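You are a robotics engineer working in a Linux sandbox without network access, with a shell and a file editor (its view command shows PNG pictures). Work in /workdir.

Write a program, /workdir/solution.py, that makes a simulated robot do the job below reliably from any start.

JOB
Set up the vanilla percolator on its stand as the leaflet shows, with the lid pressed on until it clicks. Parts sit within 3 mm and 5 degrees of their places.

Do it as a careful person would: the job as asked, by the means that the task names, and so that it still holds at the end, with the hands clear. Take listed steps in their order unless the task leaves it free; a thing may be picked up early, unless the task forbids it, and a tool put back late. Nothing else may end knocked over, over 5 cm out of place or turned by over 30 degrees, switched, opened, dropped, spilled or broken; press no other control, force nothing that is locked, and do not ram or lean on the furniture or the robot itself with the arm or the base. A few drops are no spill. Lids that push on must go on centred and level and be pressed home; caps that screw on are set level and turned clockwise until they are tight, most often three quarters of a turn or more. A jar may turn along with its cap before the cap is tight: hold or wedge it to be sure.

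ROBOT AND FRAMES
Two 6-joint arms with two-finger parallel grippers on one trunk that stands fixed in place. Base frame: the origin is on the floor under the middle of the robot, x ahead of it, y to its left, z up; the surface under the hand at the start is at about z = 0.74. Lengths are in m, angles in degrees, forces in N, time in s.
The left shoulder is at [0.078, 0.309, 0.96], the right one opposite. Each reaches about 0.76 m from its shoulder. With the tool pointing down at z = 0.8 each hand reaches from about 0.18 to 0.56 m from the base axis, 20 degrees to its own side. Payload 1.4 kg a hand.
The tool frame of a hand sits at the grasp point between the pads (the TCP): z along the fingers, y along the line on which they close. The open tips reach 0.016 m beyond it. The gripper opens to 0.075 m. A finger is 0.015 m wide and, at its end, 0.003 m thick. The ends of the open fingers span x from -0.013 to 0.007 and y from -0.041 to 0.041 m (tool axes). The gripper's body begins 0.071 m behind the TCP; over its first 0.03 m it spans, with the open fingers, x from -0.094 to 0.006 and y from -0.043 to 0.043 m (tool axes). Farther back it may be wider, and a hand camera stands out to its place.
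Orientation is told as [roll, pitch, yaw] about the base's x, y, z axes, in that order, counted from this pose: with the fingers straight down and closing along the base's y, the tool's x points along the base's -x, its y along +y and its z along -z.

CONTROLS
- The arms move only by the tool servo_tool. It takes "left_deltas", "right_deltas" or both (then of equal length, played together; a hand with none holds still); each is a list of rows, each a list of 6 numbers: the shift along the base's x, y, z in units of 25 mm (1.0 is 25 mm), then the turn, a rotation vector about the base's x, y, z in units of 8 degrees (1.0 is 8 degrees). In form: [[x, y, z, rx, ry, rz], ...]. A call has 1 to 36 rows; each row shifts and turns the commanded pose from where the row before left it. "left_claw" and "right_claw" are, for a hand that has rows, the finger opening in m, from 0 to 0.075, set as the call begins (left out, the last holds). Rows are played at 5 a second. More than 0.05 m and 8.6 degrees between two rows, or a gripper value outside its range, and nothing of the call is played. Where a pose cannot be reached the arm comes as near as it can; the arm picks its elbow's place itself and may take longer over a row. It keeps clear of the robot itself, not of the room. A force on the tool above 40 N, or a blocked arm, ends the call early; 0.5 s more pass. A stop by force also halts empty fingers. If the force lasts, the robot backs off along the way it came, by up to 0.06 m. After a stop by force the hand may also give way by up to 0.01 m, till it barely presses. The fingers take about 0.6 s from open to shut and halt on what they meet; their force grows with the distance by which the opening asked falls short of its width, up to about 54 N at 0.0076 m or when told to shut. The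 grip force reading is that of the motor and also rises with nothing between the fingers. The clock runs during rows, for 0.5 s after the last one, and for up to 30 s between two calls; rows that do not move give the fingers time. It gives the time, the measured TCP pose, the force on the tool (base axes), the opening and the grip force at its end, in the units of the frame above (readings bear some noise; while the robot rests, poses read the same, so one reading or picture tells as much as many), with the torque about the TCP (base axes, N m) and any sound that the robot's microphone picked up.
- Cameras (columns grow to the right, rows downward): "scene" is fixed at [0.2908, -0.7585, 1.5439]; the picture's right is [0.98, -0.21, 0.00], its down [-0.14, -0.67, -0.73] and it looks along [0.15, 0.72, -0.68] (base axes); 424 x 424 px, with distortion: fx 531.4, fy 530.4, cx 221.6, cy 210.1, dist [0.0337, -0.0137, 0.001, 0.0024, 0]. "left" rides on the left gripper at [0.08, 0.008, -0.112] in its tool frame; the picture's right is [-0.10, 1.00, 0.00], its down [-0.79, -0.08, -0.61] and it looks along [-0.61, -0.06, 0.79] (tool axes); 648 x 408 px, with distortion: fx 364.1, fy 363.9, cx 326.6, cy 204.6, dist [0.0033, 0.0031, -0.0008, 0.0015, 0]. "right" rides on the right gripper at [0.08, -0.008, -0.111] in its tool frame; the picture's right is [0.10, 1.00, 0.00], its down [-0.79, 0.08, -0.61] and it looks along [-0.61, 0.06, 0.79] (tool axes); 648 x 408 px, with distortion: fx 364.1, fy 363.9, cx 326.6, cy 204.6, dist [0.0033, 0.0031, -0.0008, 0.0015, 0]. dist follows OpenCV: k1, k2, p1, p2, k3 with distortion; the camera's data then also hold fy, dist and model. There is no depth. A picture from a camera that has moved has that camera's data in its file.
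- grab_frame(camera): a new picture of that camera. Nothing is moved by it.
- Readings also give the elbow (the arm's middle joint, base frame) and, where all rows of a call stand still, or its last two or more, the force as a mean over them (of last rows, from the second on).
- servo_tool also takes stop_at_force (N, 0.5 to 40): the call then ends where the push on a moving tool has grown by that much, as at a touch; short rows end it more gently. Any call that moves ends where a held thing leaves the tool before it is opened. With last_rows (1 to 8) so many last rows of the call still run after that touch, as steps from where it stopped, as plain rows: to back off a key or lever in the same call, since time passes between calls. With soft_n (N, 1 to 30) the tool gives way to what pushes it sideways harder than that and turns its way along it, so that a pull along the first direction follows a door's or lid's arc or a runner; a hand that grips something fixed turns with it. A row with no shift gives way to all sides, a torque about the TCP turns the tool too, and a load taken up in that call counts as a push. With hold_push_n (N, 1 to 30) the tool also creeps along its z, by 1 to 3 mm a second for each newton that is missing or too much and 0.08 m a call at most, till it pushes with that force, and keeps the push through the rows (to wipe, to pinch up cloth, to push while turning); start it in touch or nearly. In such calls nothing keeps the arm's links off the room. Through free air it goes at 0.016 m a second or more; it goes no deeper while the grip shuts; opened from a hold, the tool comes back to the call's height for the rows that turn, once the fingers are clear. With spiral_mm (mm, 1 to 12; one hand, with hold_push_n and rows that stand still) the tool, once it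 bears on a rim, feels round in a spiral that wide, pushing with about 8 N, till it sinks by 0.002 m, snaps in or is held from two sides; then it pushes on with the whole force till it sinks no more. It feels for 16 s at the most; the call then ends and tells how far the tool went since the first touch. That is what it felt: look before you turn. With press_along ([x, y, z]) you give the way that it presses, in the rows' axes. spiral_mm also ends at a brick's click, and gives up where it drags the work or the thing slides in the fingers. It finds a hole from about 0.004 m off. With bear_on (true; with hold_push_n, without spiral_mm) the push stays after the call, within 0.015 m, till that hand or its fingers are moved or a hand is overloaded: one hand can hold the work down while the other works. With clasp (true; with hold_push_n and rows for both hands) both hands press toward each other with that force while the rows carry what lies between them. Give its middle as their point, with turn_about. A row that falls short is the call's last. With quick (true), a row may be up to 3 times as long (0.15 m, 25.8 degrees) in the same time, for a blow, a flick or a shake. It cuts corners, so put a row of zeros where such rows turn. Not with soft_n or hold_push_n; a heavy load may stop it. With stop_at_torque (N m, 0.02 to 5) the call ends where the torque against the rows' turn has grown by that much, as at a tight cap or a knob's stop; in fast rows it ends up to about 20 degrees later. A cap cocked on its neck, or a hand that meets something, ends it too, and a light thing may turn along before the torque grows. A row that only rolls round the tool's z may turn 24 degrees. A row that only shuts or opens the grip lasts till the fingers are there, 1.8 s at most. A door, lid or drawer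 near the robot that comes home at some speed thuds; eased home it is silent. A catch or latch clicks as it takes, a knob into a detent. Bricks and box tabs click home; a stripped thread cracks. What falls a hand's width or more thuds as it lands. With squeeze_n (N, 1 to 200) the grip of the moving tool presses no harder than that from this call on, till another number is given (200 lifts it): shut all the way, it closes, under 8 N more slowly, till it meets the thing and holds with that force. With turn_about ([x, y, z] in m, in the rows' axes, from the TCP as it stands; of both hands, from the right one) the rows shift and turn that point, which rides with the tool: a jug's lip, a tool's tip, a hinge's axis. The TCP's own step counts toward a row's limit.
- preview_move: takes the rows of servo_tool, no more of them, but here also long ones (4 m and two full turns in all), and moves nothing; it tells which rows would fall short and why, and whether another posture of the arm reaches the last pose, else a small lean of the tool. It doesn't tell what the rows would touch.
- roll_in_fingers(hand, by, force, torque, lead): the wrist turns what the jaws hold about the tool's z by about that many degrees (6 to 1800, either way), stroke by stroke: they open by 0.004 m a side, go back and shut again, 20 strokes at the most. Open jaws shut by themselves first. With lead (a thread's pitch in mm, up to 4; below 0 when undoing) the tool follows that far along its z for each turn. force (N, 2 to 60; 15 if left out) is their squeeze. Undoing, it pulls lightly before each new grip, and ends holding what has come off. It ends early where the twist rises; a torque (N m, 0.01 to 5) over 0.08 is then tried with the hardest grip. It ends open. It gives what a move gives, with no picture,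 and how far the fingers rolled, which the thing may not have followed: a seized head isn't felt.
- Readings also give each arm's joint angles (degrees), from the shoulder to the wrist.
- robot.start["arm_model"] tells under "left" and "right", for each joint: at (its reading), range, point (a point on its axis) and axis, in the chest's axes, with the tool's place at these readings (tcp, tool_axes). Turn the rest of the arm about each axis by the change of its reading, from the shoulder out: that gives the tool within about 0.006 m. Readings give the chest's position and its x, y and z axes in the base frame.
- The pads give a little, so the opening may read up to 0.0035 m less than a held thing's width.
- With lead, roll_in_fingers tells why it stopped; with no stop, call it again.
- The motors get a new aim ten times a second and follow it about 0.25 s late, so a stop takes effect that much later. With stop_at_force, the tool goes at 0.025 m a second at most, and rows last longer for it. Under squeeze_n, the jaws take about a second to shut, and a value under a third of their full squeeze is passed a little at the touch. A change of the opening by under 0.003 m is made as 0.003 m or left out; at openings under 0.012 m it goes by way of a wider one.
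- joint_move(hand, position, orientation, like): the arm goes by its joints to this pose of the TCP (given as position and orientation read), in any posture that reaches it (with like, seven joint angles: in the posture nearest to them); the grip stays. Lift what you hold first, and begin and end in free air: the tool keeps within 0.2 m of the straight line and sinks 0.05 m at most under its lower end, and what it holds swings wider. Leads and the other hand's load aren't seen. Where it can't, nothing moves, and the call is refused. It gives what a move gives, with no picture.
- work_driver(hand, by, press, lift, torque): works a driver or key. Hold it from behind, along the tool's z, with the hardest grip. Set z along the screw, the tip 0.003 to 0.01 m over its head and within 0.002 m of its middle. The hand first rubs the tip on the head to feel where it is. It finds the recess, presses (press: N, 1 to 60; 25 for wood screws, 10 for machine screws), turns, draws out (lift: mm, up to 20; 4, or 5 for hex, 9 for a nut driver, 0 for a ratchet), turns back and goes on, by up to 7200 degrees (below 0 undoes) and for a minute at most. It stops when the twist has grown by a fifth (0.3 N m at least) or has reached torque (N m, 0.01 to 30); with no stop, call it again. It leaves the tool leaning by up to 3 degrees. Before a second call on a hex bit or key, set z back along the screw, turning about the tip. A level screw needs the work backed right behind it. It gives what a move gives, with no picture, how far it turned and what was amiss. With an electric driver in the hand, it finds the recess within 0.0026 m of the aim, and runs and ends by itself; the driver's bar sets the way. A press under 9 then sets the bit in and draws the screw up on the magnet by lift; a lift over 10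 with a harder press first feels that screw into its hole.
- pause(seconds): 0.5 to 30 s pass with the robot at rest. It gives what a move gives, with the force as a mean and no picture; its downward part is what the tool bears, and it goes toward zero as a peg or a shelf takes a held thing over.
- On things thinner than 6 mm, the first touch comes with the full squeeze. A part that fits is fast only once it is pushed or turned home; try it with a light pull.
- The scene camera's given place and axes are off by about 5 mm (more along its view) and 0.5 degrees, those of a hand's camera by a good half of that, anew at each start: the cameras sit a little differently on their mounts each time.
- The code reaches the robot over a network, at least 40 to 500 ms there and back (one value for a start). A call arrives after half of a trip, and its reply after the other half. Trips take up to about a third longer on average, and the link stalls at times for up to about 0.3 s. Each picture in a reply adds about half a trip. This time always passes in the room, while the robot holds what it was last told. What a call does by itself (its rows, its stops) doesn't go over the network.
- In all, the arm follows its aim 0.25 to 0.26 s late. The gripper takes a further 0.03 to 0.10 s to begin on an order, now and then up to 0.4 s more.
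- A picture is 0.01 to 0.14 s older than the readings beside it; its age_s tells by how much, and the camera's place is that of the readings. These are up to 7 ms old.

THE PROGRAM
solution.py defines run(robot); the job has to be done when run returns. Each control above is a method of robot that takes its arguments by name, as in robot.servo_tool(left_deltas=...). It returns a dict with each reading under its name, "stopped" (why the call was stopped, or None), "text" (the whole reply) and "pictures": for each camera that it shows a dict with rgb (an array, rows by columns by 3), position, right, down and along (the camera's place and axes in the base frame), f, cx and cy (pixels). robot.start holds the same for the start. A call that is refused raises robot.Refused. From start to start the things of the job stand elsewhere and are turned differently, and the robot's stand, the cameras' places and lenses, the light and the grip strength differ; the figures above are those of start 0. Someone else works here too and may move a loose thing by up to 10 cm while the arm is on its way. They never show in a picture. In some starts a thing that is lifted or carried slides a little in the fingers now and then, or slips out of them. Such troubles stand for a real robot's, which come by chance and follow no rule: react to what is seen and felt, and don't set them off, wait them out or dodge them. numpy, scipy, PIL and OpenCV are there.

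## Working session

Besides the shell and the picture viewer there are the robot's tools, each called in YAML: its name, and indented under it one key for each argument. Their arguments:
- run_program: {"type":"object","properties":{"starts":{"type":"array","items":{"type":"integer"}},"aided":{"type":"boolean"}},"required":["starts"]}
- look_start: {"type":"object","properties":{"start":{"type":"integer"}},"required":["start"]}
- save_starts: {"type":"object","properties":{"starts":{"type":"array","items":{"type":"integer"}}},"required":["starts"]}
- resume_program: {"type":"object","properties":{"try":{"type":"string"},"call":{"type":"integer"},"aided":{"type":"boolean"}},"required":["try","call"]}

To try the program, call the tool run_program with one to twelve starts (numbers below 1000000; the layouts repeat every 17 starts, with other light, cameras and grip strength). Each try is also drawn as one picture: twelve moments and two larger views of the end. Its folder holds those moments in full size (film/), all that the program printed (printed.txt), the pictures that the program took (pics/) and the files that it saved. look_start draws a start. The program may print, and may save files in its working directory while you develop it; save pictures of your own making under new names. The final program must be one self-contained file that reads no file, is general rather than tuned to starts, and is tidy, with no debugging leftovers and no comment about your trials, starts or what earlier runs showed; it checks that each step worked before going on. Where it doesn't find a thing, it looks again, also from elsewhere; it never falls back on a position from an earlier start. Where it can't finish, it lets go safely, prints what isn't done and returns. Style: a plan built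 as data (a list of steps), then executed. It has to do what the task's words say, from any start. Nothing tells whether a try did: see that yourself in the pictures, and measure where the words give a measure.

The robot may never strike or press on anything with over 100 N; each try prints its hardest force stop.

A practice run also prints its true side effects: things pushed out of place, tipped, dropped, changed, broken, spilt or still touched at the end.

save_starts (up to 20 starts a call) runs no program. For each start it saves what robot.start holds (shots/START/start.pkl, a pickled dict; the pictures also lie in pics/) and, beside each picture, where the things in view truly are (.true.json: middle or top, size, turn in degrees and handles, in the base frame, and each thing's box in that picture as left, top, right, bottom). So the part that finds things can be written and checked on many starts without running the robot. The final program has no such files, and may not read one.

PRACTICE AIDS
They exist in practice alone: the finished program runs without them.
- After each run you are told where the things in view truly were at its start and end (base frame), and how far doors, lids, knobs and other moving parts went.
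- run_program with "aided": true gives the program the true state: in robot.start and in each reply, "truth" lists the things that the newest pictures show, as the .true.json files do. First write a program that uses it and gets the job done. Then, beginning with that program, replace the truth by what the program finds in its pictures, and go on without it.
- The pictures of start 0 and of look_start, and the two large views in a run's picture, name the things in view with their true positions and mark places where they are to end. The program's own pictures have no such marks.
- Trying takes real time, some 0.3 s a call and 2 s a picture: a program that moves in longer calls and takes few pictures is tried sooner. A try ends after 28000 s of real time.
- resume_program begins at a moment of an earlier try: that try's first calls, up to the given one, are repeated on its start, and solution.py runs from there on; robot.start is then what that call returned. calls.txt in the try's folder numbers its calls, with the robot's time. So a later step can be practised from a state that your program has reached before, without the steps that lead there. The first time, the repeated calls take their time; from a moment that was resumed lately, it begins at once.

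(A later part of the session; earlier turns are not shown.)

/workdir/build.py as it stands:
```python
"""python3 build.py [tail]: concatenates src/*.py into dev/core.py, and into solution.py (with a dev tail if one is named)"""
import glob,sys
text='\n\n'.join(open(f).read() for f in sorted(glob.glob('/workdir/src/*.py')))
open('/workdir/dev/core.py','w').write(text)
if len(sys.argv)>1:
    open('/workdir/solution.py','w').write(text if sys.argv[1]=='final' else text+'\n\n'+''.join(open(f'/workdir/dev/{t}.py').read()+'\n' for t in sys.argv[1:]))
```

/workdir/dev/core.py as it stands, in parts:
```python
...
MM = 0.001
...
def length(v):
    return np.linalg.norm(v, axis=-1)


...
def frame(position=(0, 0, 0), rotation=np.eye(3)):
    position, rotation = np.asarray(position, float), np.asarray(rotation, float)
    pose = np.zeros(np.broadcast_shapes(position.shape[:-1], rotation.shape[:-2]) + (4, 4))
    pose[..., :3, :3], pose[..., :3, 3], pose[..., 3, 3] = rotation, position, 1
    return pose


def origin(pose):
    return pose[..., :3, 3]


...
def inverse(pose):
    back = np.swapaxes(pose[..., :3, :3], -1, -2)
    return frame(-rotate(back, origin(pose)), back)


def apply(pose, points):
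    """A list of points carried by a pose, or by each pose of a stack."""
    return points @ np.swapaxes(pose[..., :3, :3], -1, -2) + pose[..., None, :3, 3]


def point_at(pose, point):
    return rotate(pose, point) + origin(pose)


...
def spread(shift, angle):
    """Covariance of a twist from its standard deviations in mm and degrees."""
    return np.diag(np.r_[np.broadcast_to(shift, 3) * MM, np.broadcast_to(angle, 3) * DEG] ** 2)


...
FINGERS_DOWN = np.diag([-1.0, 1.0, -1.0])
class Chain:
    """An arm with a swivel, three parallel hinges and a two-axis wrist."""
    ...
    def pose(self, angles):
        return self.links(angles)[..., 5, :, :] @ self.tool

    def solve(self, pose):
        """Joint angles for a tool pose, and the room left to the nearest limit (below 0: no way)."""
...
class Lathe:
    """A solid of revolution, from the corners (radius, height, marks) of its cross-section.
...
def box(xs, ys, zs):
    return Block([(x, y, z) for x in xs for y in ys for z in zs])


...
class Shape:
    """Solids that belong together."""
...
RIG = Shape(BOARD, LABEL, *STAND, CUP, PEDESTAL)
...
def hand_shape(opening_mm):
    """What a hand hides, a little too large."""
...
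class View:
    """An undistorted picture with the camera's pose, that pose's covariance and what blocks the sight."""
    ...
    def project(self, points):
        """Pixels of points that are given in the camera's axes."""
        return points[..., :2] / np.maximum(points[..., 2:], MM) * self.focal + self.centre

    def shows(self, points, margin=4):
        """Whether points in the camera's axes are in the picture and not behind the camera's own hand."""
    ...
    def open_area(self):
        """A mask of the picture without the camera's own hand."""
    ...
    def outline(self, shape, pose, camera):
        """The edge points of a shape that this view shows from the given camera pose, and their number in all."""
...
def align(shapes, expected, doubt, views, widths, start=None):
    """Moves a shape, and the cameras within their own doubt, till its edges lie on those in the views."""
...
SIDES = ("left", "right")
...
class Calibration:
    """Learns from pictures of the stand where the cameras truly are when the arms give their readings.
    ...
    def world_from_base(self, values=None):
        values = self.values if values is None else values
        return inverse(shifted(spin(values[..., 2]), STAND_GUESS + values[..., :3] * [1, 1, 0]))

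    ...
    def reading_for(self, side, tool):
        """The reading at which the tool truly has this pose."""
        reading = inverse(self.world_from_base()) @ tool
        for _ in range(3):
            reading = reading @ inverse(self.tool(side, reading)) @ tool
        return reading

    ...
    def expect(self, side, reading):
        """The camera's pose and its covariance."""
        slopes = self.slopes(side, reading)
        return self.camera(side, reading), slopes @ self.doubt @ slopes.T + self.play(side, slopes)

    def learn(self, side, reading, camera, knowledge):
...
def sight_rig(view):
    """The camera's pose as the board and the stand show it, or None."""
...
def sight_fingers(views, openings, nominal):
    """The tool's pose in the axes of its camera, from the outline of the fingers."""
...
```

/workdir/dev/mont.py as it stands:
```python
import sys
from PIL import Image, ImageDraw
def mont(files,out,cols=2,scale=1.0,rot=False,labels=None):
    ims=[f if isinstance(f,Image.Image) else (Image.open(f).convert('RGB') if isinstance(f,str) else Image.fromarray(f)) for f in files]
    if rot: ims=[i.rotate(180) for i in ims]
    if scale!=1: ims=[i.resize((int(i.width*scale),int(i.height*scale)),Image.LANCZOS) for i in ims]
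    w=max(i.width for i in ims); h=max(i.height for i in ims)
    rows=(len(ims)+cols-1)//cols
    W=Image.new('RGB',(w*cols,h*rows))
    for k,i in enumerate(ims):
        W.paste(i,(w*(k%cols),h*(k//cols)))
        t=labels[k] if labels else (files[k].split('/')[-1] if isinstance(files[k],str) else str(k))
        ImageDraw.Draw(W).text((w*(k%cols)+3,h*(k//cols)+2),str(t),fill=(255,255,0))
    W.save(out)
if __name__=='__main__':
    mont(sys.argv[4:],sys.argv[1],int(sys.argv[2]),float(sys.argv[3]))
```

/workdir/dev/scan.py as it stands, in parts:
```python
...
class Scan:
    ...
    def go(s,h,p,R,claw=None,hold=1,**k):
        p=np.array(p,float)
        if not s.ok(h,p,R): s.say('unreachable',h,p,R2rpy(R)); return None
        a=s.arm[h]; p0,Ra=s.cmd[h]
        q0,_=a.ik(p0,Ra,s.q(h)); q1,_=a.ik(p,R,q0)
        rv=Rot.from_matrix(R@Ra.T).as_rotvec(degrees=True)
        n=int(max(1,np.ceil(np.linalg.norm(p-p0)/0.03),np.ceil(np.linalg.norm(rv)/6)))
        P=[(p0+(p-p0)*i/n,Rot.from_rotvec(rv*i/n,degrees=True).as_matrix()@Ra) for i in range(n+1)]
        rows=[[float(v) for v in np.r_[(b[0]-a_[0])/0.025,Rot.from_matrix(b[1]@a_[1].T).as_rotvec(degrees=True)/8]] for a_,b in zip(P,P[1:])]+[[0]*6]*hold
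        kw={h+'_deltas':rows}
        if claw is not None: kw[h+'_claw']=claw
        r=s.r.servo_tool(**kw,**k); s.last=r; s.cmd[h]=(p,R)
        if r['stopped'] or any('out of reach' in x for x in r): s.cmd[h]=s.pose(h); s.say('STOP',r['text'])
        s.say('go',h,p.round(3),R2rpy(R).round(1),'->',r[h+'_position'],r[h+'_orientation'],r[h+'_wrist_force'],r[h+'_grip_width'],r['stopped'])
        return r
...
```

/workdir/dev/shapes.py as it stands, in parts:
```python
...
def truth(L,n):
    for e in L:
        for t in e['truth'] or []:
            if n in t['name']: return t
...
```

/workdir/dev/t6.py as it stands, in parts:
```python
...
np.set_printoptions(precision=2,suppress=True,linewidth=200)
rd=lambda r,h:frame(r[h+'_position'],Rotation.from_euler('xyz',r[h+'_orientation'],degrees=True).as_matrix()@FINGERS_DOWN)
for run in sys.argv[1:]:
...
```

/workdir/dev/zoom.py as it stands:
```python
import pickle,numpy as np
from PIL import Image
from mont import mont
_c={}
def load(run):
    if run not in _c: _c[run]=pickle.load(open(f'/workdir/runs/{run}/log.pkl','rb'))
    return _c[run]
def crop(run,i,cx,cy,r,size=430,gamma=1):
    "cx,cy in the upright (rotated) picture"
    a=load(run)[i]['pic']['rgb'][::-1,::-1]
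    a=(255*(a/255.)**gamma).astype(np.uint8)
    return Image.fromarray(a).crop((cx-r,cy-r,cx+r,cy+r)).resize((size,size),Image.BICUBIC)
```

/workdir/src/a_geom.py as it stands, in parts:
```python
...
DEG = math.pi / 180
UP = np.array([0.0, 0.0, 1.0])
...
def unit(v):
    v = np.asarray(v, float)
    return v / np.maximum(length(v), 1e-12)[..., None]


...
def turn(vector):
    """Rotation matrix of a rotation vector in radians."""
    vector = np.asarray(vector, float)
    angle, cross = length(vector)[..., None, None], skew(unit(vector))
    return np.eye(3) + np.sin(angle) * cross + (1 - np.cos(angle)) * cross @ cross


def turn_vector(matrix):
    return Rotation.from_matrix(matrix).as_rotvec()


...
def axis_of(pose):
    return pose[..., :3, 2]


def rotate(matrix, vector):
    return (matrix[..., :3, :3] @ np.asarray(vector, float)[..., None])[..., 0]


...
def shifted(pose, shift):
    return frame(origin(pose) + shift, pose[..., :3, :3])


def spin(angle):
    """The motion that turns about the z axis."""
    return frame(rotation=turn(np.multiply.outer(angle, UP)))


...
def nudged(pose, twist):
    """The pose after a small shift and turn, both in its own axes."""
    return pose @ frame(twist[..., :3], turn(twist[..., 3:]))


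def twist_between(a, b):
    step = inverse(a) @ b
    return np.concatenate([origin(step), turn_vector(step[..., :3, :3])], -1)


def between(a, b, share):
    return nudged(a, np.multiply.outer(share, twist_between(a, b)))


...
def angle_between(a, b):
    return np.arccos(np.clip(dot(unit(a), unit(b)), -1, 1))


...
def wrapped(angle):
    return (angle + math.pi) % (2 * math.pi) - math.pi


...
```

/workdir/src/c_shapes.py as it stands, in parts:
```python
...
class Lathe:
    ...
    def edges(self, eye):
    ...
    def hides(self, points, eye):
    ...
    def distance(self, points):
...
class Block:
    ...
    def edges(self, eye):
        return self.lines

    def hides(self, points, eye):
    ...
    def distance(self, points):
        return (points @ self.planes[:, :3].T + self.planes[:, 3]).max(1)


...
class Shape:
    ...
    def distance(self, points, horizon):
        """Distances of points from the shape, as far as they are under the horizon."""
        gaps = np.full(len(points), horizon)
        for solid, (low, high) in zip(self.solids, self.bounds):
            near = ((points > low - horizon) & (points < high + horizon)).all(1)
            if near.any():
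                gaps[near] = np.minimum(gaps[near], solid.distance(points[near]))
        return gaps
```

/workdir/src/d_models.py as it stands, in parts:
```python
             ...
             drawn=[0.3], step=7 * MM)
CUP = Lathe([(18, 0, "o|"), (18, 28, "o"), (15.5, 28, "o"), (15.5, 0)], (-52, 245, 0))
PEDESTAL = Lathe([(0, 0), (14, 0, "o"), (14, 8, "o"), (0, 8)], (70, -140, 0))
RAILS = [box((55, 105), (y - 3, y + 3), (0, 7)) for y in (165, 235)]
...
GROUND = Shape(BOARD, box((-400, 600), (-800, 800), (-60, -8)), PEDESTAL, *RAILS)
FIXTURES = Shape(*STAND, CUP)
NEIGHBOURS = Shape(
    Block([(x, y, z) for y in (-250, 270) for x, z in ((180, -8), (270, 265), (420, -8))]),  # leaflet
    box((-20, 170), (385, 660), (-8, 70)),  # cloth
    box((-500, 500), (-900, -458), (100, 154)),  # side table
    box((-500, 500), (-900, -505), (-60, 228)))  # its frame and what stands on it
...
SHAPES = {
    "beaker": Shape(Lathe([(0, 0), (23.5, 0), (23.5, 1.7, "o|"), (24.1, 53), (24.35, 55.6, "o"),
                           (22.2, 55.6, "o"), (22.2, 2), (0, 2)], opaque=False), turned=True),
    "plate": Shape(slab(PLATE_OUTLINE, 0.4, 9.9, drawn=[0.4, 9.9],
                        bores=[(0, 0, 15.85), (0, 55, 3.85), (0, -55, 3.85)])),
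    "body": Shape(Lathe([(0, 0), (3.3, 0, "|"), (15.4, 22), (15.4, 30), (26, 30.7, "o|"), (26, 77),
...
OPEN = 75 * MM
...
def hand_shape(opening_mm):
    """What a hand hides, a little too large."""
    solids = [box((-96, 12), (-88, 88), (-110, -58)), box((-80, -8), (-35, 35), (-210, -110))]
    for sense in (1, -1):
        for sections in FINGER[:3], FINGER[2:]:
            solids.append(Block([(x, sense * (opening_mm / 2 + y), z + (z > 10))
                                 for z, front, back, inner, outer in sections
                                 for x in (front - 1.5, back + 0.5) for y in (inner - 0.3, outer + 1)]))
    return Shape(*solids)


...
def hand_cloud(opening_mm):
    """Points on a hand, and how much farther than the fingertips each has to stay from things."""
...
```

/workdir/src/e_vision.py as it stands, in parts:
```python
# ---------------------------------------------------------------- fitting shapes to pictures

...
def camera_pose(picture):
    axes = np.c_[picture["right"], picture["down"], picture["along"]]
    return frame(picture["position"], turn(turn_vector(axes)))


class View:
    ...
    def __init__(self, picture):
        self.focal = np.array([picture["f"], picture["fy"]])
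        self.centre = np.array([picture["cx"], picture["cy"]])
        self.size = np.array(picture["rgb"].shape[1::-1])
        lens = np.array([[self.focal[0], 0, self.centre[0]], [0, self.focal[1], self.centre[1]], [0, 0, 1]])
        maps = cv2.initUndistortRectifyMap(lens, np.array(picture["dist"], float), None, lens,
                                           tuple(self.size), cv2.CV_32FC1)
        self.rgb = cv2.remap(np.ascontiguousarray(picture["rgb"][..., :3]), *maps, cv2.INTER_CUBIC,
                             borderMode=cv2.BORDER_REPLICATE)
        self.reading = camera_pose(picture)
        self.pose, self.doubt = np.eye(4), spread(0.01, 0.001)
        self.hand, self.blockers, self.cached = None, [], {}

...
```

```bash
cd /workdir/dev; export OMP_NUM_THREADS=1 OPENBLAS_NUM_THREADS=1; cat > show.py <<'EOF'
from core import *
from mont import mont
def draw(v,items,scale=2,box=None,gamma=.7,mask=False,size=None):
    "items: (shape,pose[,colour]); box: (world point, radius m)"
    im=(255*(v.rgb/255.)**gamma).astype(np.uint8)
    if mask: im=im.copy(); im[v.open_area()==0]//=2
    im=cv2.resize(im,None,fx=scale,fy=scale,interpolation=cv2.INTER_CUBIC)
    for it in items:
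        P,_,_=v.outline(it[0],it[1],v.pose)
        for u in v.project(apply(inverse(v.pose)@it[1],P)): cv2.circle(im,tuple(((u+.5)*scale-.5).round().astype(int)),1,it[2] if len(it)>2 else (255,0,0),-1)
    if box is not None:
        C=point_at(inverse(v.pose),box[0]); u=np.clip(v.project(C),0,v.size-1); r=int(np.clip(box[1]/max(C[2],.03)*v.focal[0]*scale,8,600))
        im=cv2.getRectSubPix(im,(2*r,2*r),(float(u[0]*scale),float(u[1]*scale)))
    if size: im=cv2.resize(im,(size,size*im.shape[0]//im.shape[1]),interpolation=cv2.INTER_AREA)
    return np.ascontiguousarray(im[::-1,::-1])
EOF
cat >> t6.py <<'EOF'
    from show import draw
    VV=[]
    for i,e in enumerate(L):
        h=e['cam']
        if i<5 or h=='scene': continue
        v=View(e['pic']); reading=v.reading@inverse(mounts[h]); v.pose,v.doubt=cal.expect(h,reading); v.hand=(hand_shape(round(e['last'][h+'_grip_width']*1e3)),cal.tools[h]); f=sight_rig(v)
        if f: v.pose=f.cameras[0]; v.doubt=np.linalg.inv(np.linalg.inv(v.doubt)+f.knowledge[0]); VV.append(v)
    for nm,c,mk,G in(('cup',(-52,245),lambda r,h,ri:Lathe([(r,0,"o|"),(r,h,"o"),(ri,h,"o"),(ri,0)]),[(r,h,r-w) for r in(17,18,19,20) for h in(24,26,28,30,32) for w in(2.5,3.5)]),('ped',(70,-140),lambda r,h:Lathe([(0,0),(r,0,"o"),(r,h,"o"),(0,h)]),[(r,h) for r in(13,14,15) for h in(6,7,8,9)])):
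        p=frame(np.r_[c,0]*MM); vs=sorted([v for v in VV if v.shows(point_at(inverse(v.pose),origin(p))[None])[0]],key=lambda v:length(origin(v.pose)-origin(p)))[:6]
        R=[(align(Shape(mk(*g)),p,spread([4,4,.01],.01),vs,[5,4,3,2,1.5,1]),g) for g in G]; f,g=max(R,key=lambda r:r[0].quality); print(nm,g,origin(f.pose)*1e3,f.quality)
    mont([draw(v,[(RIG,np.eye(4))],2,mask=True,size=800) for v in (VV[0],VV[9],VV[-12],VV[-2])],'../pics/m.png',2)
EOF
python3 t6.py 005_start15 005_start2 006_start13 006_start20 005_start4 | grep -v "innov \[ *-\?[01]\.[0-9]* *-\?[01]\.[0-9]* *-\?[01]\."
```

```text
left fingers 0.79 [ 4.64 -0.67 -3.19 -0.07 -0.01  0.14] 0.3
right fingers 0.82 [-0.48  0.15 -1.24  0.07 -0.08  0.01] 0.3
5 right q 0.77 n 456 s 1 t 0.42 innov [16.74  8.57 12.78  1.18 -0.51 -0.8 ] vs sfm [ 0.08  0.07  0.21 -0.   -0.01 -0.03]
16 right none
35 left q 0.71 n 510 s 6 t 0.40 innov [ 4.96  7.08  8.32  3.86 -1.29 -1.45] vs sfm [-0.62 -0.6   0.7  -0.11  0.05  0.06]
36 left q 0.79 n 479 s 2 t 0.14 innov [ 2.18 -0.79  0.9   0.3   0.11  0.01] vs sfm [-0.08  0.02 -0.5   0.03  0.03 -0.08]
60 left none
[ 0.5  -0.09  0.74] [ 0.51 -0.09  0.75]
cup (20, 32, 16.5) [-50.14 245.36   0.  ] 0.481217102564242
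ped (14, 7) [  70.8  -140.34    0.  ] 0.6024716142112031
left fingers 0.79 [-0.36  1.98  0.41 -0.23 -0.    0.05] 0.3
right fingers 0.79 [ 0.44  2.45 -0.42  0.03  0.11  0.39] 0.3
5 right q 0.81 n 379 s 2 t 0.46 innov [-83.69 -13.58  -7.51  -0.79   1.01  -0.55] vs sfm [-0.61 -0.07  0.24  0.01  0.06  0.02]
6 right q 0.75 n 585 s 2 t 0.16 innov [-0.46 -1.13  3.42  0.26 -0.26 -0.25] vs sfm [ 0.54 -0.19  0.13 -0.03 -0.1   0.02]
14 right none
33 left q 0.69 n 346 s 3 t 0.40 innov [ 3.29  1.38  2.77  1.88 -0.72  3.43] vs sfm [-1.06 -1.3  -0.57 -0.1   0.15 -0.15]
34 left q 0.82 n 514 s 6 t 0.15 innov [ 5.02 -0.09 -1.    0.42 -0.11  0.04] vs sfm [-0.71  0.31 -0.16  0.07  0.13 -0.05]
47 left none
[0.51 0.02 0.76] [0.51 0.01 0.75]
cup (19, 30, 16.5) [-49.44 245.47  -0.  ] 0.3650037160213605
ped (14, 7) [  70.58 -140.48    0.  ] 0.5299995611174276
left fingers 0.81 [ 3.87  2.08 -5.22 -0.07 -0.01 -0.09] 0.3
right fingers 0.79 [ 2.32  1.22 -0.88  0.12 -0.02  0.05] 0.3
5 right q 0.78 n 249 s 8 t 0.39 innov [-41.28  10.84   6.69   6.82   1.56   1.03] vs sfm [-0.73  0.25  0.23  0.02  0.07  0.01]
14 right none
15 right none
16 right none
17 right none
18 right none
19 right none
26 left q 0.74 n 559 s 5 t 0.41 innov [ -5.74 -14.13  -9.87   3.21   2.51  -1.94] vs sfm [ 0.99 -0.71  0.96 -0.09 -0.13  0.03]
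27 left q 0.80 n 505 s 6 t 0.12 innov [-5.32  0.07 -0.53  0.51  0.14 -0.02] vs sfm [-0.17 -0.12 -0.77  0.01  0.03 -0.05]
29 left q 0.80 n 517 s 9 t 0.04 innov [-2.19  0.16 -0.13 -0.   -0.15  0.21] vs sfm [-0.16 -0.19 -0.25 -0.01  0.03 -0.03]
35 left none
36 left none
37 left none
38 left none
39 left none
40 left none
[ 0.49 -0.04  0.75] [ 0.51 -0.04  0.75]
cup (20, 32, 16.5) [-51.   245.51   0.  ] 0.39986911365194633
ped (14, 7) [  70.72 -140.42    0.  ] 0.6590264840756772
left fingers 0.8 [ 1.69  1.31 -3.61 -0.02  0.3   0.05] 0.3
right fingers 0.81 [ 0.52 -1.06 -2.55  0.22 -0.27  0.15] 0.3
5 right q 0.78 n 564 s 2 t 0.39 innov [68.45 19.38 23.89  1.8  -1.91  0.71] vs sfm [ 0.23 -0.27  0.39 -0.04 -0.04 -0.01]
7 right q 0.85 n 569 s 6 t 0.14 innov [ 2.1   1.38 -0.11  0.25 -0.18 -0.26] vs sfm [-0.12 -0.22  0.06 -0.03  0.02 -0.02]
14 right none
15 right none
16 right none
17 right none
18 right none
19 right none
26 left q 0.79 n 575 s 1 t 0.39 innov [ 2.11 -1.95  4.45  0.98 -1.12 -0.75] vs sfm [ 0.29 -0.19  0.49 -0.04 -0.04  0.03]
27 left q 0.81 n 502 s 3 t 0.16 innov [ 0.3  -3.85  1.73  0.4  -0.02  0.27] vs sfm [ 0.23  0.15  0.05  0.03 -0.04 -0.01]
31 left none
32 left none
33 left none
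34 left none
35 left none
36 left none
[ 0.51 -0.14  0.74] [ 0.51 -0.14  0.75]
cup (20, 30, 16.5) [-49.7  245.04  -0.  ] 0.7262717394294742
ped (13, 7) [  69.47 -140.45    0.  ] 0.5333982859721286
left fingers 0.8 [-4.19  4.96  1.59  0.07  0.16 -0.09] 0.3
right fingers 0.8 [-1.85  0.46  0.61 -0.12 -0.06 -0.06] 0.3
5 right q 0.75 n 521 s 1 t 0.44 innov [15.55  4.26 10.17 -1.53  1.12 -2.19] vs sfm [ 0.46 -0.02  0.37  0.   -0.07 -0.01]
6 right q 0.75 n 635 s 2 t 0.15 innov [-2.01 -0.7   2.12  0.03  0.1   0.2 ] vs sfm [ 0.27 -0.12  0.07 -0.01 -0.04 -0.01]
16 right none
26 right none
35 left q 0.78 n 642 s 1 t 0.46 innov [-4.97  0.81  4.3  -0.29  0.06 -1.79] vs sfm [-0.58  0.34 -0.23 -0.01  0.07  0.08]
36 left q 0.83 n 513 s 6 t 0.16 innov [ 4.73 -5.62 -2.94  0.28  0.08 -0.06] vs sfm [-0.36  0.24 -0.24  0.05  0.08 -0.06]
44 left none
53 left none
[ 0.52 -0.09  0.75] [ 0.51 -0.09  0.75]
cup (20, 32, 16.5) [-50.12 245.34  -0.  ] 0.703746783109238
ped (14, 7) [  70.74 -139.95    0.  ] 0.6122444034351949
```

View /workdir/pics/m.png

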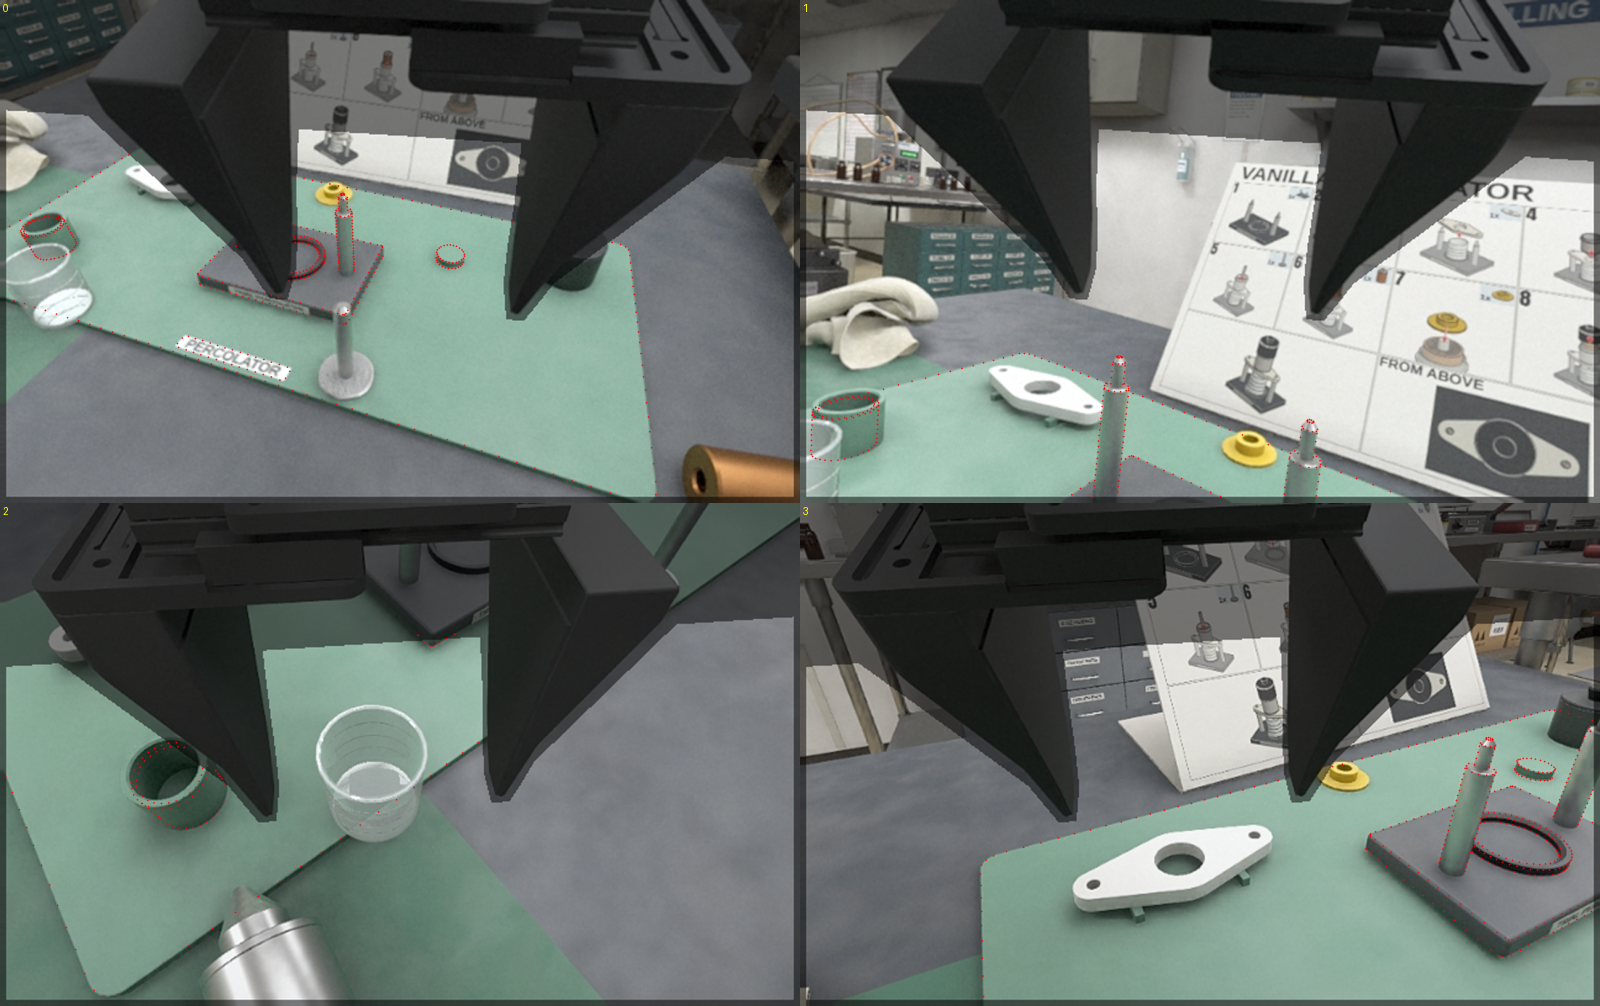

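```bash
cd /workdir && python3 - <<'EOF'
import re
p='src/d_models.py'; s=open(p).read()
s=s.replace('CUP = Lathe([(18, 0, "o|"), (18, 28, "o"), (15.5, 28, "o"), (15.5, 0)], (-52, 245, 0))','CUP = Lathe([(20, 0, "o|"), (20, 32, "o"), (16.5, 32, "o"), (16.5, 0)], (-50, 245.3, 0))')
s=s.replace('PEDESTAL = Lathe([(0, 0), (14, 0, "o"), (14, 8, "o"), (0, 8)], (70, -140, 0))','PEDESTAL = Lathe([(0, 0), (14, 0, "o"), (14, 7, "o"), (0, 7)], (70.5, -140.2, 0))')
s=s.replace('box((-96, 12), (-88, 88), (-110, -58))','box((-96, 8), (-88, 88), (-110, -68))')
open(p,'w').write(s)
EOF
cat > src/g_cell.py <<'EOF'
# ---------------------------------------------------------------- moving and looking

HORIZON = 30 * MM
TRAVEL_GAP = 16 * MM
JOINT_ROOM = 3 * DEG
UNSEEN_THINGS = Shape(box((-260, 190), (-440, 440), (-8, 88)))
TRUNK = Shape(box((-300, 125), (-450, 450), (600, 900)))
WORLD = np.eye(4)


class Trouble(Exception):
    """A step went wrong in a way that a new attempt may mend."""


@dataclass
class Hold:
    """A part in a hand, with its pose in the tool's axes."""
    name: str
    grip: np.ndarray
    width: float = 0.0


def other(side):
    return SIDES[1 - SIDES.index(side)]


def tool_pose(position, tilt, heading):
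    """A tool that leans forward from fingers-down by tilt, toward the heading."""
    lean = turn(np.multiply.outer(tilt, [0, -1, 0]))
    return frame(position, spin(heading)[..., :3, :3] @ lean @ FINGERS_DOWN)


def stride(poses):
    """The lengths of the steps between poses, with turns counted at a hand's length."""
    twists = twist_between(poses[:-1], poses[1:])
    return np.maximum(length(twists[:, :3]), 0.25 * length(twists[:, 3:]))


class Cell:
    """The robot, and what is known of the things around it."""

    def __init__(self, robot):
        self.robot, self.reply, self.sounds = robot, robot.start, []
        self.chains = {side: Chain(robot.start, side) for side in SIDES}
        self.calibration = Calibration(self.chains, {
            side: inverse(self.reading(side)) @ camera_pose(robot.start["pictures"][side]) for side in SIDES})
        self.aims = {side: self.reading(side) for side in SIDES}
        self.trims = {side: np.zeros(6) for side in SIDES}
        self.holds = {side: None for side in SIDES}
        self.places = {}
        self.finger_views = {side: [] for side in SIDES}

    # -- readings

    def reading(self, side):
        rotation = Rotation.from_euler("xyz", self.reply[side + "_orientation"], degrees=True).as_matrix()
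        return frame(self.reply[side + "_position"], rotation @ FINGERS_DOWN)

    def tool(self, side):
        return self.calibration.tool(side, self.reading(side))

    def opening(self, side):
        return self.reply[side + "_grip_width"]

    def shoulder(self, side):
        return point_at(self.calibration.world_from_base(), self.chains[side].points[0])

    def posture(self, side, tools):
        """Joint angles for tool poses in the world, and their room to the limits."""
        return self.chains[side].solve(self.calibration.reading_for(side, tools))

    # -- clearance

    def obstacles(self, without=()):
        """Shapes with their poses and the extra distance to keep from each."""
        found = [(GROUND, WORLD, 0), (FIXTURES, WORLD, MM), (NEIGHBOURS, WORLD, 6 * MM),
                 (TRUNK, self.calibration.world_from_base(), 10 * MM)]
        found += [(SHAPES[name], pose, 2 * MM) for name, pose in self.places.items() if name not in without]
        held = [hold.name for hold in self.holds.values() if hold]
        if any(name not in self.places and name not in held for name in SHAPES):
            found.append((UNSEEN_THINGS, WORLD, 0))
        return found

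    def arm_balls(self, side, angles, tools):
        """Centres and radii of balls that enclose the arm; the first five cover its links."""
        chain = self.chains[side]
        joints = point_at(self.calibration.world_from_base() @ chain.links(angles), chain.points)
        elbow, wrist, swivel = joints[..., 2, :], joints[..., 3, :], joints[..., 4, :]
        links = np.stack([elbow + share * (wrist - elbow) for share in (0, 0.35, 0.7, 1)] + [swivel], -2)
        hand = np.array([(0, 0, -5, 50), (-20, 0, -45, 70), (-44, 45, -85, 62), (-44, -45, -85, 62),
                         (-44, 0, -160, 55), (40, 0, -122, 20), (84, 0, -117, 26)]) * MM
        return np.concatenate([links, apply(tools, hand[:, :3])], -2), np.r_[np.full(5, 0.05), hand[:, 3]]

    def clearance(self, side, tools, opening, hold=None, without=(), angles=None, alone=False):
        """For each tool pose, the least distance of the arm and its load from everything else."""
        angles = self.posture(side, tools)[0] if angles is None else angles
        points, margins = hand_cloud(round(opening / MM))
        if hold:
            load = apply(hold.grip, SHAPES[hold.name].cloud[::2])
            points, margins = np.vstack([points, load]), np.r_[margins, np.zeros(len(load))]
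        balls, radii = self.arm_balls(side, angles, tools)
        cloud = np.concatenate([apply(tools, points), balls[:, :5]], 1)
        margins, least = np.r_[margins, radii[:5]], np.full(len(tools), HORIZON)
        for shape, pose, keep in self.obstacles(without):
            near = length(cloud - point_at(pose, shape.middle)) < shape.radius + HORIZON + keep + margins
            gaps = np.full(near.shape, 1.0)
            needs = np.broadcast_to(margins + keep, near.shape)[near]
            gaps[near] = shape.distance(apply(inverse(pose), cloud[near]), HORIZON + needs) - needs
            least = np.minimum(least, gaps.min(1))
        if not alone:
            mate = other(side)
            others, sizes = self.arm_balls(mate, self.chains[mate].solve(self.reading(mate))[0], self.tool(mate))
            gaps = length(balls[:, :, None] - others) - radii[:, None] - sizes
            least = np.minimum(least, gaps.min((1, 2)) - 10 * MM)
        return least

    # -- motion

    def play(self, side, aims, opening=None, **options):
        """Sends the arm through commanded poses. Tells whether all of them were played."""
        aims = np.concatenate([[self.aims[side]], aims])
        turns = turn_vector(aims[1:, :3, :3] @ np.swapaxes(aims[:-1, :3, :3], 1, 2))
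        rows = np.c_[np.diff(origin(aims), axis=0) / 0.025, turns / (8 * DEG)]
        if opening is not None:
            options[side + "_claw"] = float(np.clip(opening, 0, OPEN))
        for first in range(0, len(rows), 36):
            self.reply = self.robot.servo_tool(**{side + "_deltas": rows[first:first + 36].tolist()}, **options)
            self.sounds += [line for line in self.reply["text"].lower().splitlines() if "sound" in line]
            if self.reply["stopped"] or any("out of reach" in key for key in self.reply):
                self.aims[side], self.trims[side] = self.reading(side), np.zeros(6)
                return False
        self.aims[side] = aims[-1]
        return True

    def aim_for(self, side, tool):
        """The command for a tool pose, with the correction that was found for the arm's lag."""
        reading, trim = self.calibration.reading_for(side, tool), self.trims[side]
        return frame(origin(reading) + trim[:3], turn(trim[3:]) @ reading[..., :3, :3])

    def glide(self, side, goal, step=8 * MM, rows=2, **options):
        """Moves the tool in a straight line."""
        ends = np.array([self.aims[side], self.aim_for(side, goal)])
        rows = max(rows, math.ceil(stride(ends)[0] / step))
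        return self.play(side, between(*ends, np.arange(1, rows + 1) / rows), **options)

    def miss(self, side, goal, point=(0, 0, 0)):
        """The shift of a point of the tool and the turn that are still missing, in the world's axes."""
        tool = self.tool(side)
        return np.r_[point_at(goal, point) - point_at(tool, point), turn_vector(goal[:3, :3] @ tool[:3, :3].T)]

    def settle(self, side, goal, across=1.2 * MM, up=2 * MM, point=(0, 0, 0), tries=5):
        """Corrects the command till the readings say that a point of the tool is at its goal."""
        for _ in range(tries):
            miss = self.miss(side, goal, point)
            if length(miss[:2]) < across and abs(miss[2]) < up and length(miss[3:]) < DEG:
                return True
            trim = self.trims[side] + self.miss(side, goal) * [0.8, 0.8, 1, 0.7, 0.7, 0.7]
            limit = np.repeat([20 * MM, 4 * DEG], 3)
            self.trims[side] = np.clip(trim, -limit, limit)
            self.glide(side, goal, rows=3)
        return False

    def grip(self, side, opening, **options):
        self.play(side, [self.aims[side]] * 4, opening, **options)
        return self.opening(side)

    def route(self, side, goal):
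        """Joint angles along a free way to the goal, or None."""
        chain, hold, opening = self.chains[side], self.holds[side], self.opening(side)
        ends = np.array([self.tool(side), goal])
        (first, last), room = self.posture(side, ends)
        if room[1] < 0:
            return None
        end_gaps = np.minimum(self.clearance(side, ends, opening, hold) - MM, TRAVEL_GAP)

        def shortfall(stops):
            counts = [2 + int(abs(b - a).max() / (2.5 * DEG)) for a, b in zip(stops, stops[1:])]
            angles = np.vstack([np.linspace(a, b, count) for a, b, count in zip(stops, stops[1:], counts)])
            tools = self.calibration.tool(side, chain.pose(angles))
            way = np.r_[0, np.cumsum(stride(tools))]
            needed = np.minimum(np.minimum(end_gaps[0] + 0.15 * way, end_gaps[1] + 0.15 * (way[-1] - way)), TRAVEL_GAP)
            return (needed - self.clearance(side, tools, opening, hold, angles=angles)).max(), angles

        def detours():
            yield []
            inward = unit((self.shoulder(side) - origin(ends)) * [1, 1, 0])
            low = origin(ends)[:, 2]
            for rise in np.arange(0, 0.22, 0.03):
                for pulls in [(0, 0), (0.05, 0), (0, 0.05), (0.05, 0.05), (0.12, 0.12)]:
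                    lifts = np.outer(low.max() + rise - low, UP)
                    stops, room = self.posture(side, shifted(ends, lifts + inward * np.array(pulls)[:, None]))
                    if room.min() > JOINT_ROOM:
                        yield list(stops)
            random = np.random.default_rng(0)
            for size in np.linspace(8, 35, 150) * DEG:
                stops = np.array([first, last]) + size * (random.normal(size=(2, 6)) * 0.6 - [0, 1, 0, 0, 0, 0])
                if (stops > chain.limits[:, 0] + JOINT_ROOM).all() and (stops < chain.limits[:, 1] - JOINT_ROOM).all() \
                        and chain.solve(chain.pose(stops))[1].min() > JOINT_ROOM:
                    yield list(stops)

        best = (7 * MM, None)
        for stops in detours():
            best = min(best, shortfall([first, *stops, last]), key=lambda found: found[0])
            if best[0] <= 0:
                break
        return best[1]

    def travel(self, side, goal, opening=None):
        """Takes the tool to a pose on a free way, starting and ending gently."""
        angles = self.route(side, goal)
        if angles is None:
            raise Trouble(f"the {side} hand has no free way")
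        chain = self.chains[side]
        way = np.r_[0, np.cumsum(stride(chain.pose(angles)) + 1e-9)]
        step = 14 * MM if self.holds[side] else 22 * MM
        count = 3 + int(way[-1] / step)
        pace = np.minimum(np.minimum(np.arange(1, count + 1), np.arange(count, 0, -1)), 3)
        marks = np.cumsum(pace) / pace.sum() * way[-1]
        aims = chain.pose(np.stack([np.interp(marks, way, column) for column in angles.T], 1))
        offset = twist_between(chain.pose(angles[0]), self.aims[side])
        aims = nudged(aims, np.outer(np.maximum(1 - np.arange(1, count + 1) / min(count, 8), 0), offset))
        self.trims[side] = np.zeros(6)
        if not self.play(side, np.concatenate([aims, aims[-1:]]), opening):
            raise Trouble(f"the {side} hand was stopped on its way")

    def park(self, side):
        """Draws a hand back to its own side, above everything."""
        sense = 1 if side == "left" else -1
        goal = self.calibration.world_from_base() @ tool_pose([0.3, sense * 0.33, 0.96], 10 * DEG, 0)
        if length(origin(goal) - origin(self.tool(side))) > 0.02:
            self.travel(side, goal)

    # -- pictures

    def blockers(self, side):
        """What may stand between a hand's camera and the things that it looks at."""
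        mate = other(side)
        found = [(FIXTURES, WORLD), (hand_shape(round(self.opening(mate) / MM)), self.tool(mate))]
        found += [(SHAPES[hold.name], self.tool(hand) @ hold.grip) for hand, hold in self.holds.items() if hold]
        return found + [(SHAPES[name], pose) for name, pose in self.places.items()]

    def look(self, side):
        """A new picture, placed in the world by the arm's readings and by what it shows of the rig."""
        calibration, opening = self.calibration, self.opening(side)
        picture = self.robot.grab_frame(camera=side)["pictures"][side]
        if not self.holds[side] and opening > 0.06 and len(self.finger_views[side]) < 4:
            self.finger_views[side].append((picture, opening))
            pictures, openings = zip(*self.finger_views[side])
            calibration.tools[side] = sight_fingers([View(item) for item in pictures], openings,
                                                    inverse(calibration.mounts[side])).pose
        view = View(picture)
        reading = view.reading @ inverse(calibration.mounts[side])
        view.side, view.hand = side, (hand_shape(round(opening / MM)), calibration.tools[side])
        view.blockers = self.blockers(side)
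        view.pose, view.doubt = calibration.expect(side, reading)
        fit = sight_rig(view)
        if fit:
            calibration.learn(side, reading, fit.cameras[0], fit.knowledge[0])
            view.pose = fit.cameras[0]
            view.doubt = np.linalg.inv(np.linalg.inv(view.doubt) + fit.knowledge[0]) + spread(0.1, 0.02)
        view.placed = bool(fit) or len(calibration.records[side]) > 2
        view.cached.clear()
        return view

    def vantage(self, side, point, distance, elevation, apart=(), subject=None, heading=None, dip=12 * DEG):
        """A free tool pose from which the camera sees a point, preferably not along the given directions."""
        outward = point - self.shoulder(side)
        outward = math.atan2(outward[1], outward[0])
        heading = outward if heading is None else heading
        headings, elevations, distances = (grid.ravel() for grid in np.meshgrid(
            outward + np.arange(-100, 101, 12.5) * DEG, elevation + np.arange(-24, 25, 8) * DEG,
            distance * np.array([0.85, 1, 1.2, 1.45])))
        rays = rotate(spin(headings), np.c_[np.cos(elevations), 0 * elevations, -np.sin(elevations)])
        mount = inverse(self.calibration.tools[side])
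        lean = angle_between(axis_of(mount), UP)
        tools = tool_pose([0, 0, 0], 90 * DEG - elevations + dip - lean, headings)
        tools = shifted(tools, point - rays * distances[:, None] - origin(tools @ mount))
        angles, room = self.posture(side, tools)
        costs = (wrapped(headings - heading) / (70 * DEG)) ** 2 + ((elevations - elevation) / (22 * DEG)) ** 2 \
            + (np.log(distances / distance) / 0.3) ** 2 + 9 * (room < JOINT_ROOM) * 100
        for direction in apart:
            costs += 4 * np.maximum(0, 1 - angle_between(rays, direction) / (55 * DEG))
        order = np.argsort(costs)[:(room > JOINT_ROOM).sum()]
        found = []
        for batch in np.array_split(order, 1 + len(order) // 25):
            gaps = self.clearance(side, tools[batch], self.opening(side), self.holds[side], angles=angles[batch]) \
                if len(batch) else np.zeros(0)
            found += list(batch[gaps > TRAVEL_GAP])
            if len(found) >= (30 if subject else 1):
                break
        if not found:
            return None
        if subject:
            shape, pose, blockers = subject
            for index in found:
                eye = origin(tools[index] @ mount)
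                points = apply(pose, shape.edges(point_at(inverse(pose), eye))[0][::3])
                hidden = np.any([solid.hides(apply(inverse(place), points), point_at(inverse(place), eye))
                                 for solid, place in blockers], 0)
                costs[index] += 8 * hidden.mean()
        return tools[min(found, key=lambda index: costs[index])]
EOF
python3 - <<'EOF'
p='/workdir/src/c_shapes.py'; s=open(p).read()
s=s.replace('''        """Distances of points from the shape, as far as they are under the horizon."""
        gaps = np.full(len(points), horizon)
        for solid, (low, high) in zip(self.solids, self.bounds):
            near = ((points > low - horizon) & (points < high + horizon)).all(1)
''','''        """Distances of points from the shape, each as far as it is under its horizon."""
        gaps = horizon + np.zeros(len(points))
        for solid, (low, high) in zip(self.solids, self.bounds):
            near = np.maximum(low - points, points - high).max(1) < gaps
''')
open(p,'w').write(s)
p='/workdir/src/e_vision.py'; s=open(p).read()
s=s.replace("self.hand, self.blockers, self.cached = None, [], {}","self.side, self.placed, self.hand, self.blockers, self.cached = None, False, None, [], {}")
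open(p,'w').write(s)
EOF
cat > dev/rec.py <<'EOF'
import pickle,time,sys,traceback
class Recorder:
    "logs every reply, so that a try can be replayed offline"
    def __init__(s,robot):
        s.r=robot; s.start=robot.start; s.Refused=robot.Refused; s.f=open('rec.pkl','wb'); s.put('start',{},robot.start); s.n=0; s.truth={}; s.note(robot.start)
    def put(s,name,k,r): pickle.dump((name,k,r),s.f); s.f.flush()
    def note(s,r):
        for t in r.get('truth') or []: s.truth[t['name']]=dict(t,call=s.n)
    def __getattr__(s,name):
        def call(**k):
            s.n+=1; r=getattr(s.r,name)(**k); s.put(name,k,r); s.note(r); return r
        return call
EOF
cat > dev/x3.py <<'EOF'
def run(robot):
    robot=Recorder(robot); c=Cell(robot); V=[]; t0=time.time()
    for side in('right','left'):
        s=1 if side=='left' else -1
        for k,(p,d,el) in enumerate([((0,0,20),.36,48),((-90,s*130,20),.29,62),((-90,s*330,20),.29,62),((70,s*300,10),.31,48),((90,s*70,10),.3,45)]):
            T=c.vantage(side,np.array(p)*MM,d,el*DEG)
            if T is None: print('no vantage',side,p); continue
            c.travel(side,T); v=c.look(side); V.append(v)
            if not v.placed: print('unplaced',side,k)
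        c.park(side)
    for v in V: v.blockers=[]; v.hand=(None,v.hand[1])
    pickle.dump(([v.__dict__ for v in V],robot.truth),open('views.pkl','wb')); print({h:len(r) for h,r in c.calibration.records.items()},round(time.time()-t0),round(time.process_time()))
EOF
python3 build.py rec x3
```

```text
(no output)
```

run_program:
  starts: [0,14]
  aided: true

```text
start 0: the program ran to its end; ended at 46 s after 22 calls; force stops 0; side effects: none; picture: runs/009_start0/film.png
truly, at the start (base frame, m): receiving beaker middle [0.451, 0.122, 0.776], turned 178.0 degrees; bridge plate middle [0.59, 0.16, 0.76], turned -90.0 degrees; percolator body middle [0.41, 0.236, 0.793], turned 57.0 degrees; stemmed sieve middle [0.363, -0.121, 0.784], turned 8.0 degrees; vanilla basket middle [0.445, -0.334, 0.78], turned 131.0 degrees; spreader disc middle [0.641, 0.0, 0.754], turned 124.0 degrees; percolator lid middle [0.542, -0.32, 0.776], turned 77.0 degrees; tape dispenser middle [0.3, -0.6, 0.936], turned 90.0 degrees; cheesecloth middle [0.58, 0.459, 0.768], its own corners [[0.564, 0.44, 0.749], [0.523, 0.351, 0.744], [0.556, 0.523, 0.77], [0.62, 0.607, 0.741]], 21% lying open; packing slip middle [0.37, -0.87, 0.9], turned 90.0 degrees
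truly, at the end (base frame, m): bridge plate middle [0.59, 0.16, 0.76], turned -90.0 degrees; percolator body middle [0.41, 0.236, 0.793], turned 57.0 degrees; stemmed sieve middle [0.363, -0.121, 0.784], turned 8.0 degrees; vanilla basket middle [0.445, -0.334, 0.78], turned 131.0 degrees; spreader disc middle [0.641, 0.0, 0.754], turned 124.0 degrees; percolator lid middle [0.542, -0.32, 0.776], turned 77.0 degrees; stapler middle [0.51, -0.61, 0.916], turned 80.0 degrees; stapler arm middle [0.51, -0.609, 0.941], turned to -0.0 degrees (shut 0.0, open 9.0); cheesecloth middle [0.58, 0.459, 0.768], its own corners [[0.564, 0.44, 0.749], [0.523, 0.351, 0.744], [0.556, 0.523, 0.77], [0.62, 0.607, 0.741]], 21% lying open; percolator stand middle [0.51, -0.04, 0.799], turned -90.0 degrees; percolator board middle [0.53, -0.04, 0.76], turned -90.0 degrees
truly, parts that move: stapler arm turns from 0 (shut) to 9 (open) degrees: -0 at the start, -0 to -0 on the way, -0 at the end
{'left': 5, 'right': 5} 40 6

start 14: the program ran to its end; ended at 53 s after 22 calls; force stops 0; side effects: none; picture: runs/009_start14/film.png
truly, at the start (base frame, m): receiving beaker middle [0.508, 0.057, 0.776], turned -109.0 degrees; bridge plate middle [0.64, 0.06, 0.76], turned -90.0 degrees; percolator body middle [0.523, 0.164, 0.793], turned 24.0 degrees; stemmed sieve middle [0.467, -0.102, 0.789], turned 0.0 degrees; vanilla basket middle [0.53, -0.506, 0.761], turned 162.0 degrees; spreader disc middle [0.704, -0.177, 0.754], turned -124.0 degrees; percolator lid middle [0.533, -0.373, 0.776], turned 92.0 degrees; percolator stand middle [0.56, -0.14, 0.799], turned -90.0 degrees; percolator board middle [0.58, -0.14, 0.76], turned -90.0 degrees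; cheesecloth middle [0.63, 0.359, 0.768], its own corners [[0.614, 0.34, 0.749], [0.573, 0.251, 0.744], [0.606, 0.423, 0.77], [0.67, 0.507, 0.741]], 21% lying open
truly, at the end (base frame, m): receiving beaker middle [0.508, 0.057, 0.776], turned -109.0 degrees; bridge plate middle [0.64, 0.06, 0.76], turned -90.0 degrees; percolator body middle [0.523, 0.164, 0.793], turned 24.0 degrees; stemmed sieve middle [0.467, -0.102, 0.789], turned 0.0 degrees; vanilla basket middle [0.53, -0.506, 0.761], turned 162.0 degrees; spreader disc middle [0.704, -0.177, 0.754], turned -124.0 degrees; percolator lid middle [0.533, -0.373, 0.776], turned 92.0 degrees; percolator stand middle [0.56, -0.14, 0.799], turned -90.0 degrees; cheesecloth middle [0.63, 0.359, 0.768], its own corners [[0.614, 0.34, 0.749], [0.573, 0.251, 0.744], [0.606, 0.423, 0.77], [0.67, 0.507, 0.741]], 21% lying open; tape dispenser middle [0.35, -0.7, 0.936], turned 90.0 degrees; percolator board middle [0.58, -0.14, 0.76], turned -90.0 degrees; stapler middle [0.56, -0.71, 0.916], turned 80.0 degrees
{'left': 5, 'right': 5} 43 6
```

```bash
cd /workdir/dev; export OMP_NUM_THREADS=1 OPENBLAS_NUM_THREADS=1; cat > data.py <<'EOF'
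from show import *; import pickle,glob
NAMES={'beaker':'receiving beaker','plate':'bridge plate','body':'percolator body','sieve':'stemmed sieve','basket':'vanilla basket','disc':'spreader disc','lid':'percolator lid'}
def views(run):
    D,truth=pickle.load(open(f'/workdir/runs/{run}/views.pkl','rb')); V=[]
    for d in D:
        v=View.__new__(View); v.__dict__.update(d); v.hand=(hand_shape(75),v.hand[1]); v.blockers=[(FIXTURES,WORLD)]; V.append(v)
    c=truth['bridge plate']['centre']; S=np.array([c[0]-.08,c[1]-.2,.748])
    return V,{n:dict(truth[k],c=np.array(truth[k]['centre'])-S) for n,k in NAMES.items() if k in truth}
EOF
python3 -c "
from data import *
V,T=views('009_start0'); print(T['sieve'],T['body'])
mont([draw(v,[(RIG,WORLD)],1,size=520) for v in V],'../pics/m.png',3)
"
```

```text
{'name': 'stemmed sieve', 'centre': [0.363, -0.121, 0.784], 'size': [0.045, 0.045, 0.082], 'yaw': 8.0, 'tilt': 11, 'foot_top_z': [0.739, 0.83], 'call': 22, 'c': array([-0.147, -0.081,  0.036])} {'name': 'percolator body', 'centre': [0.41, 0.236, 0.793], 'size': [0.058, 0.058, 0.09], 'yaw': 57.0, 'tilt': 0, 'foot_top_z': [0.748, 0.838], 'call': 22, 'c': array([-0.1  ,  0.276,  0.045])}
```

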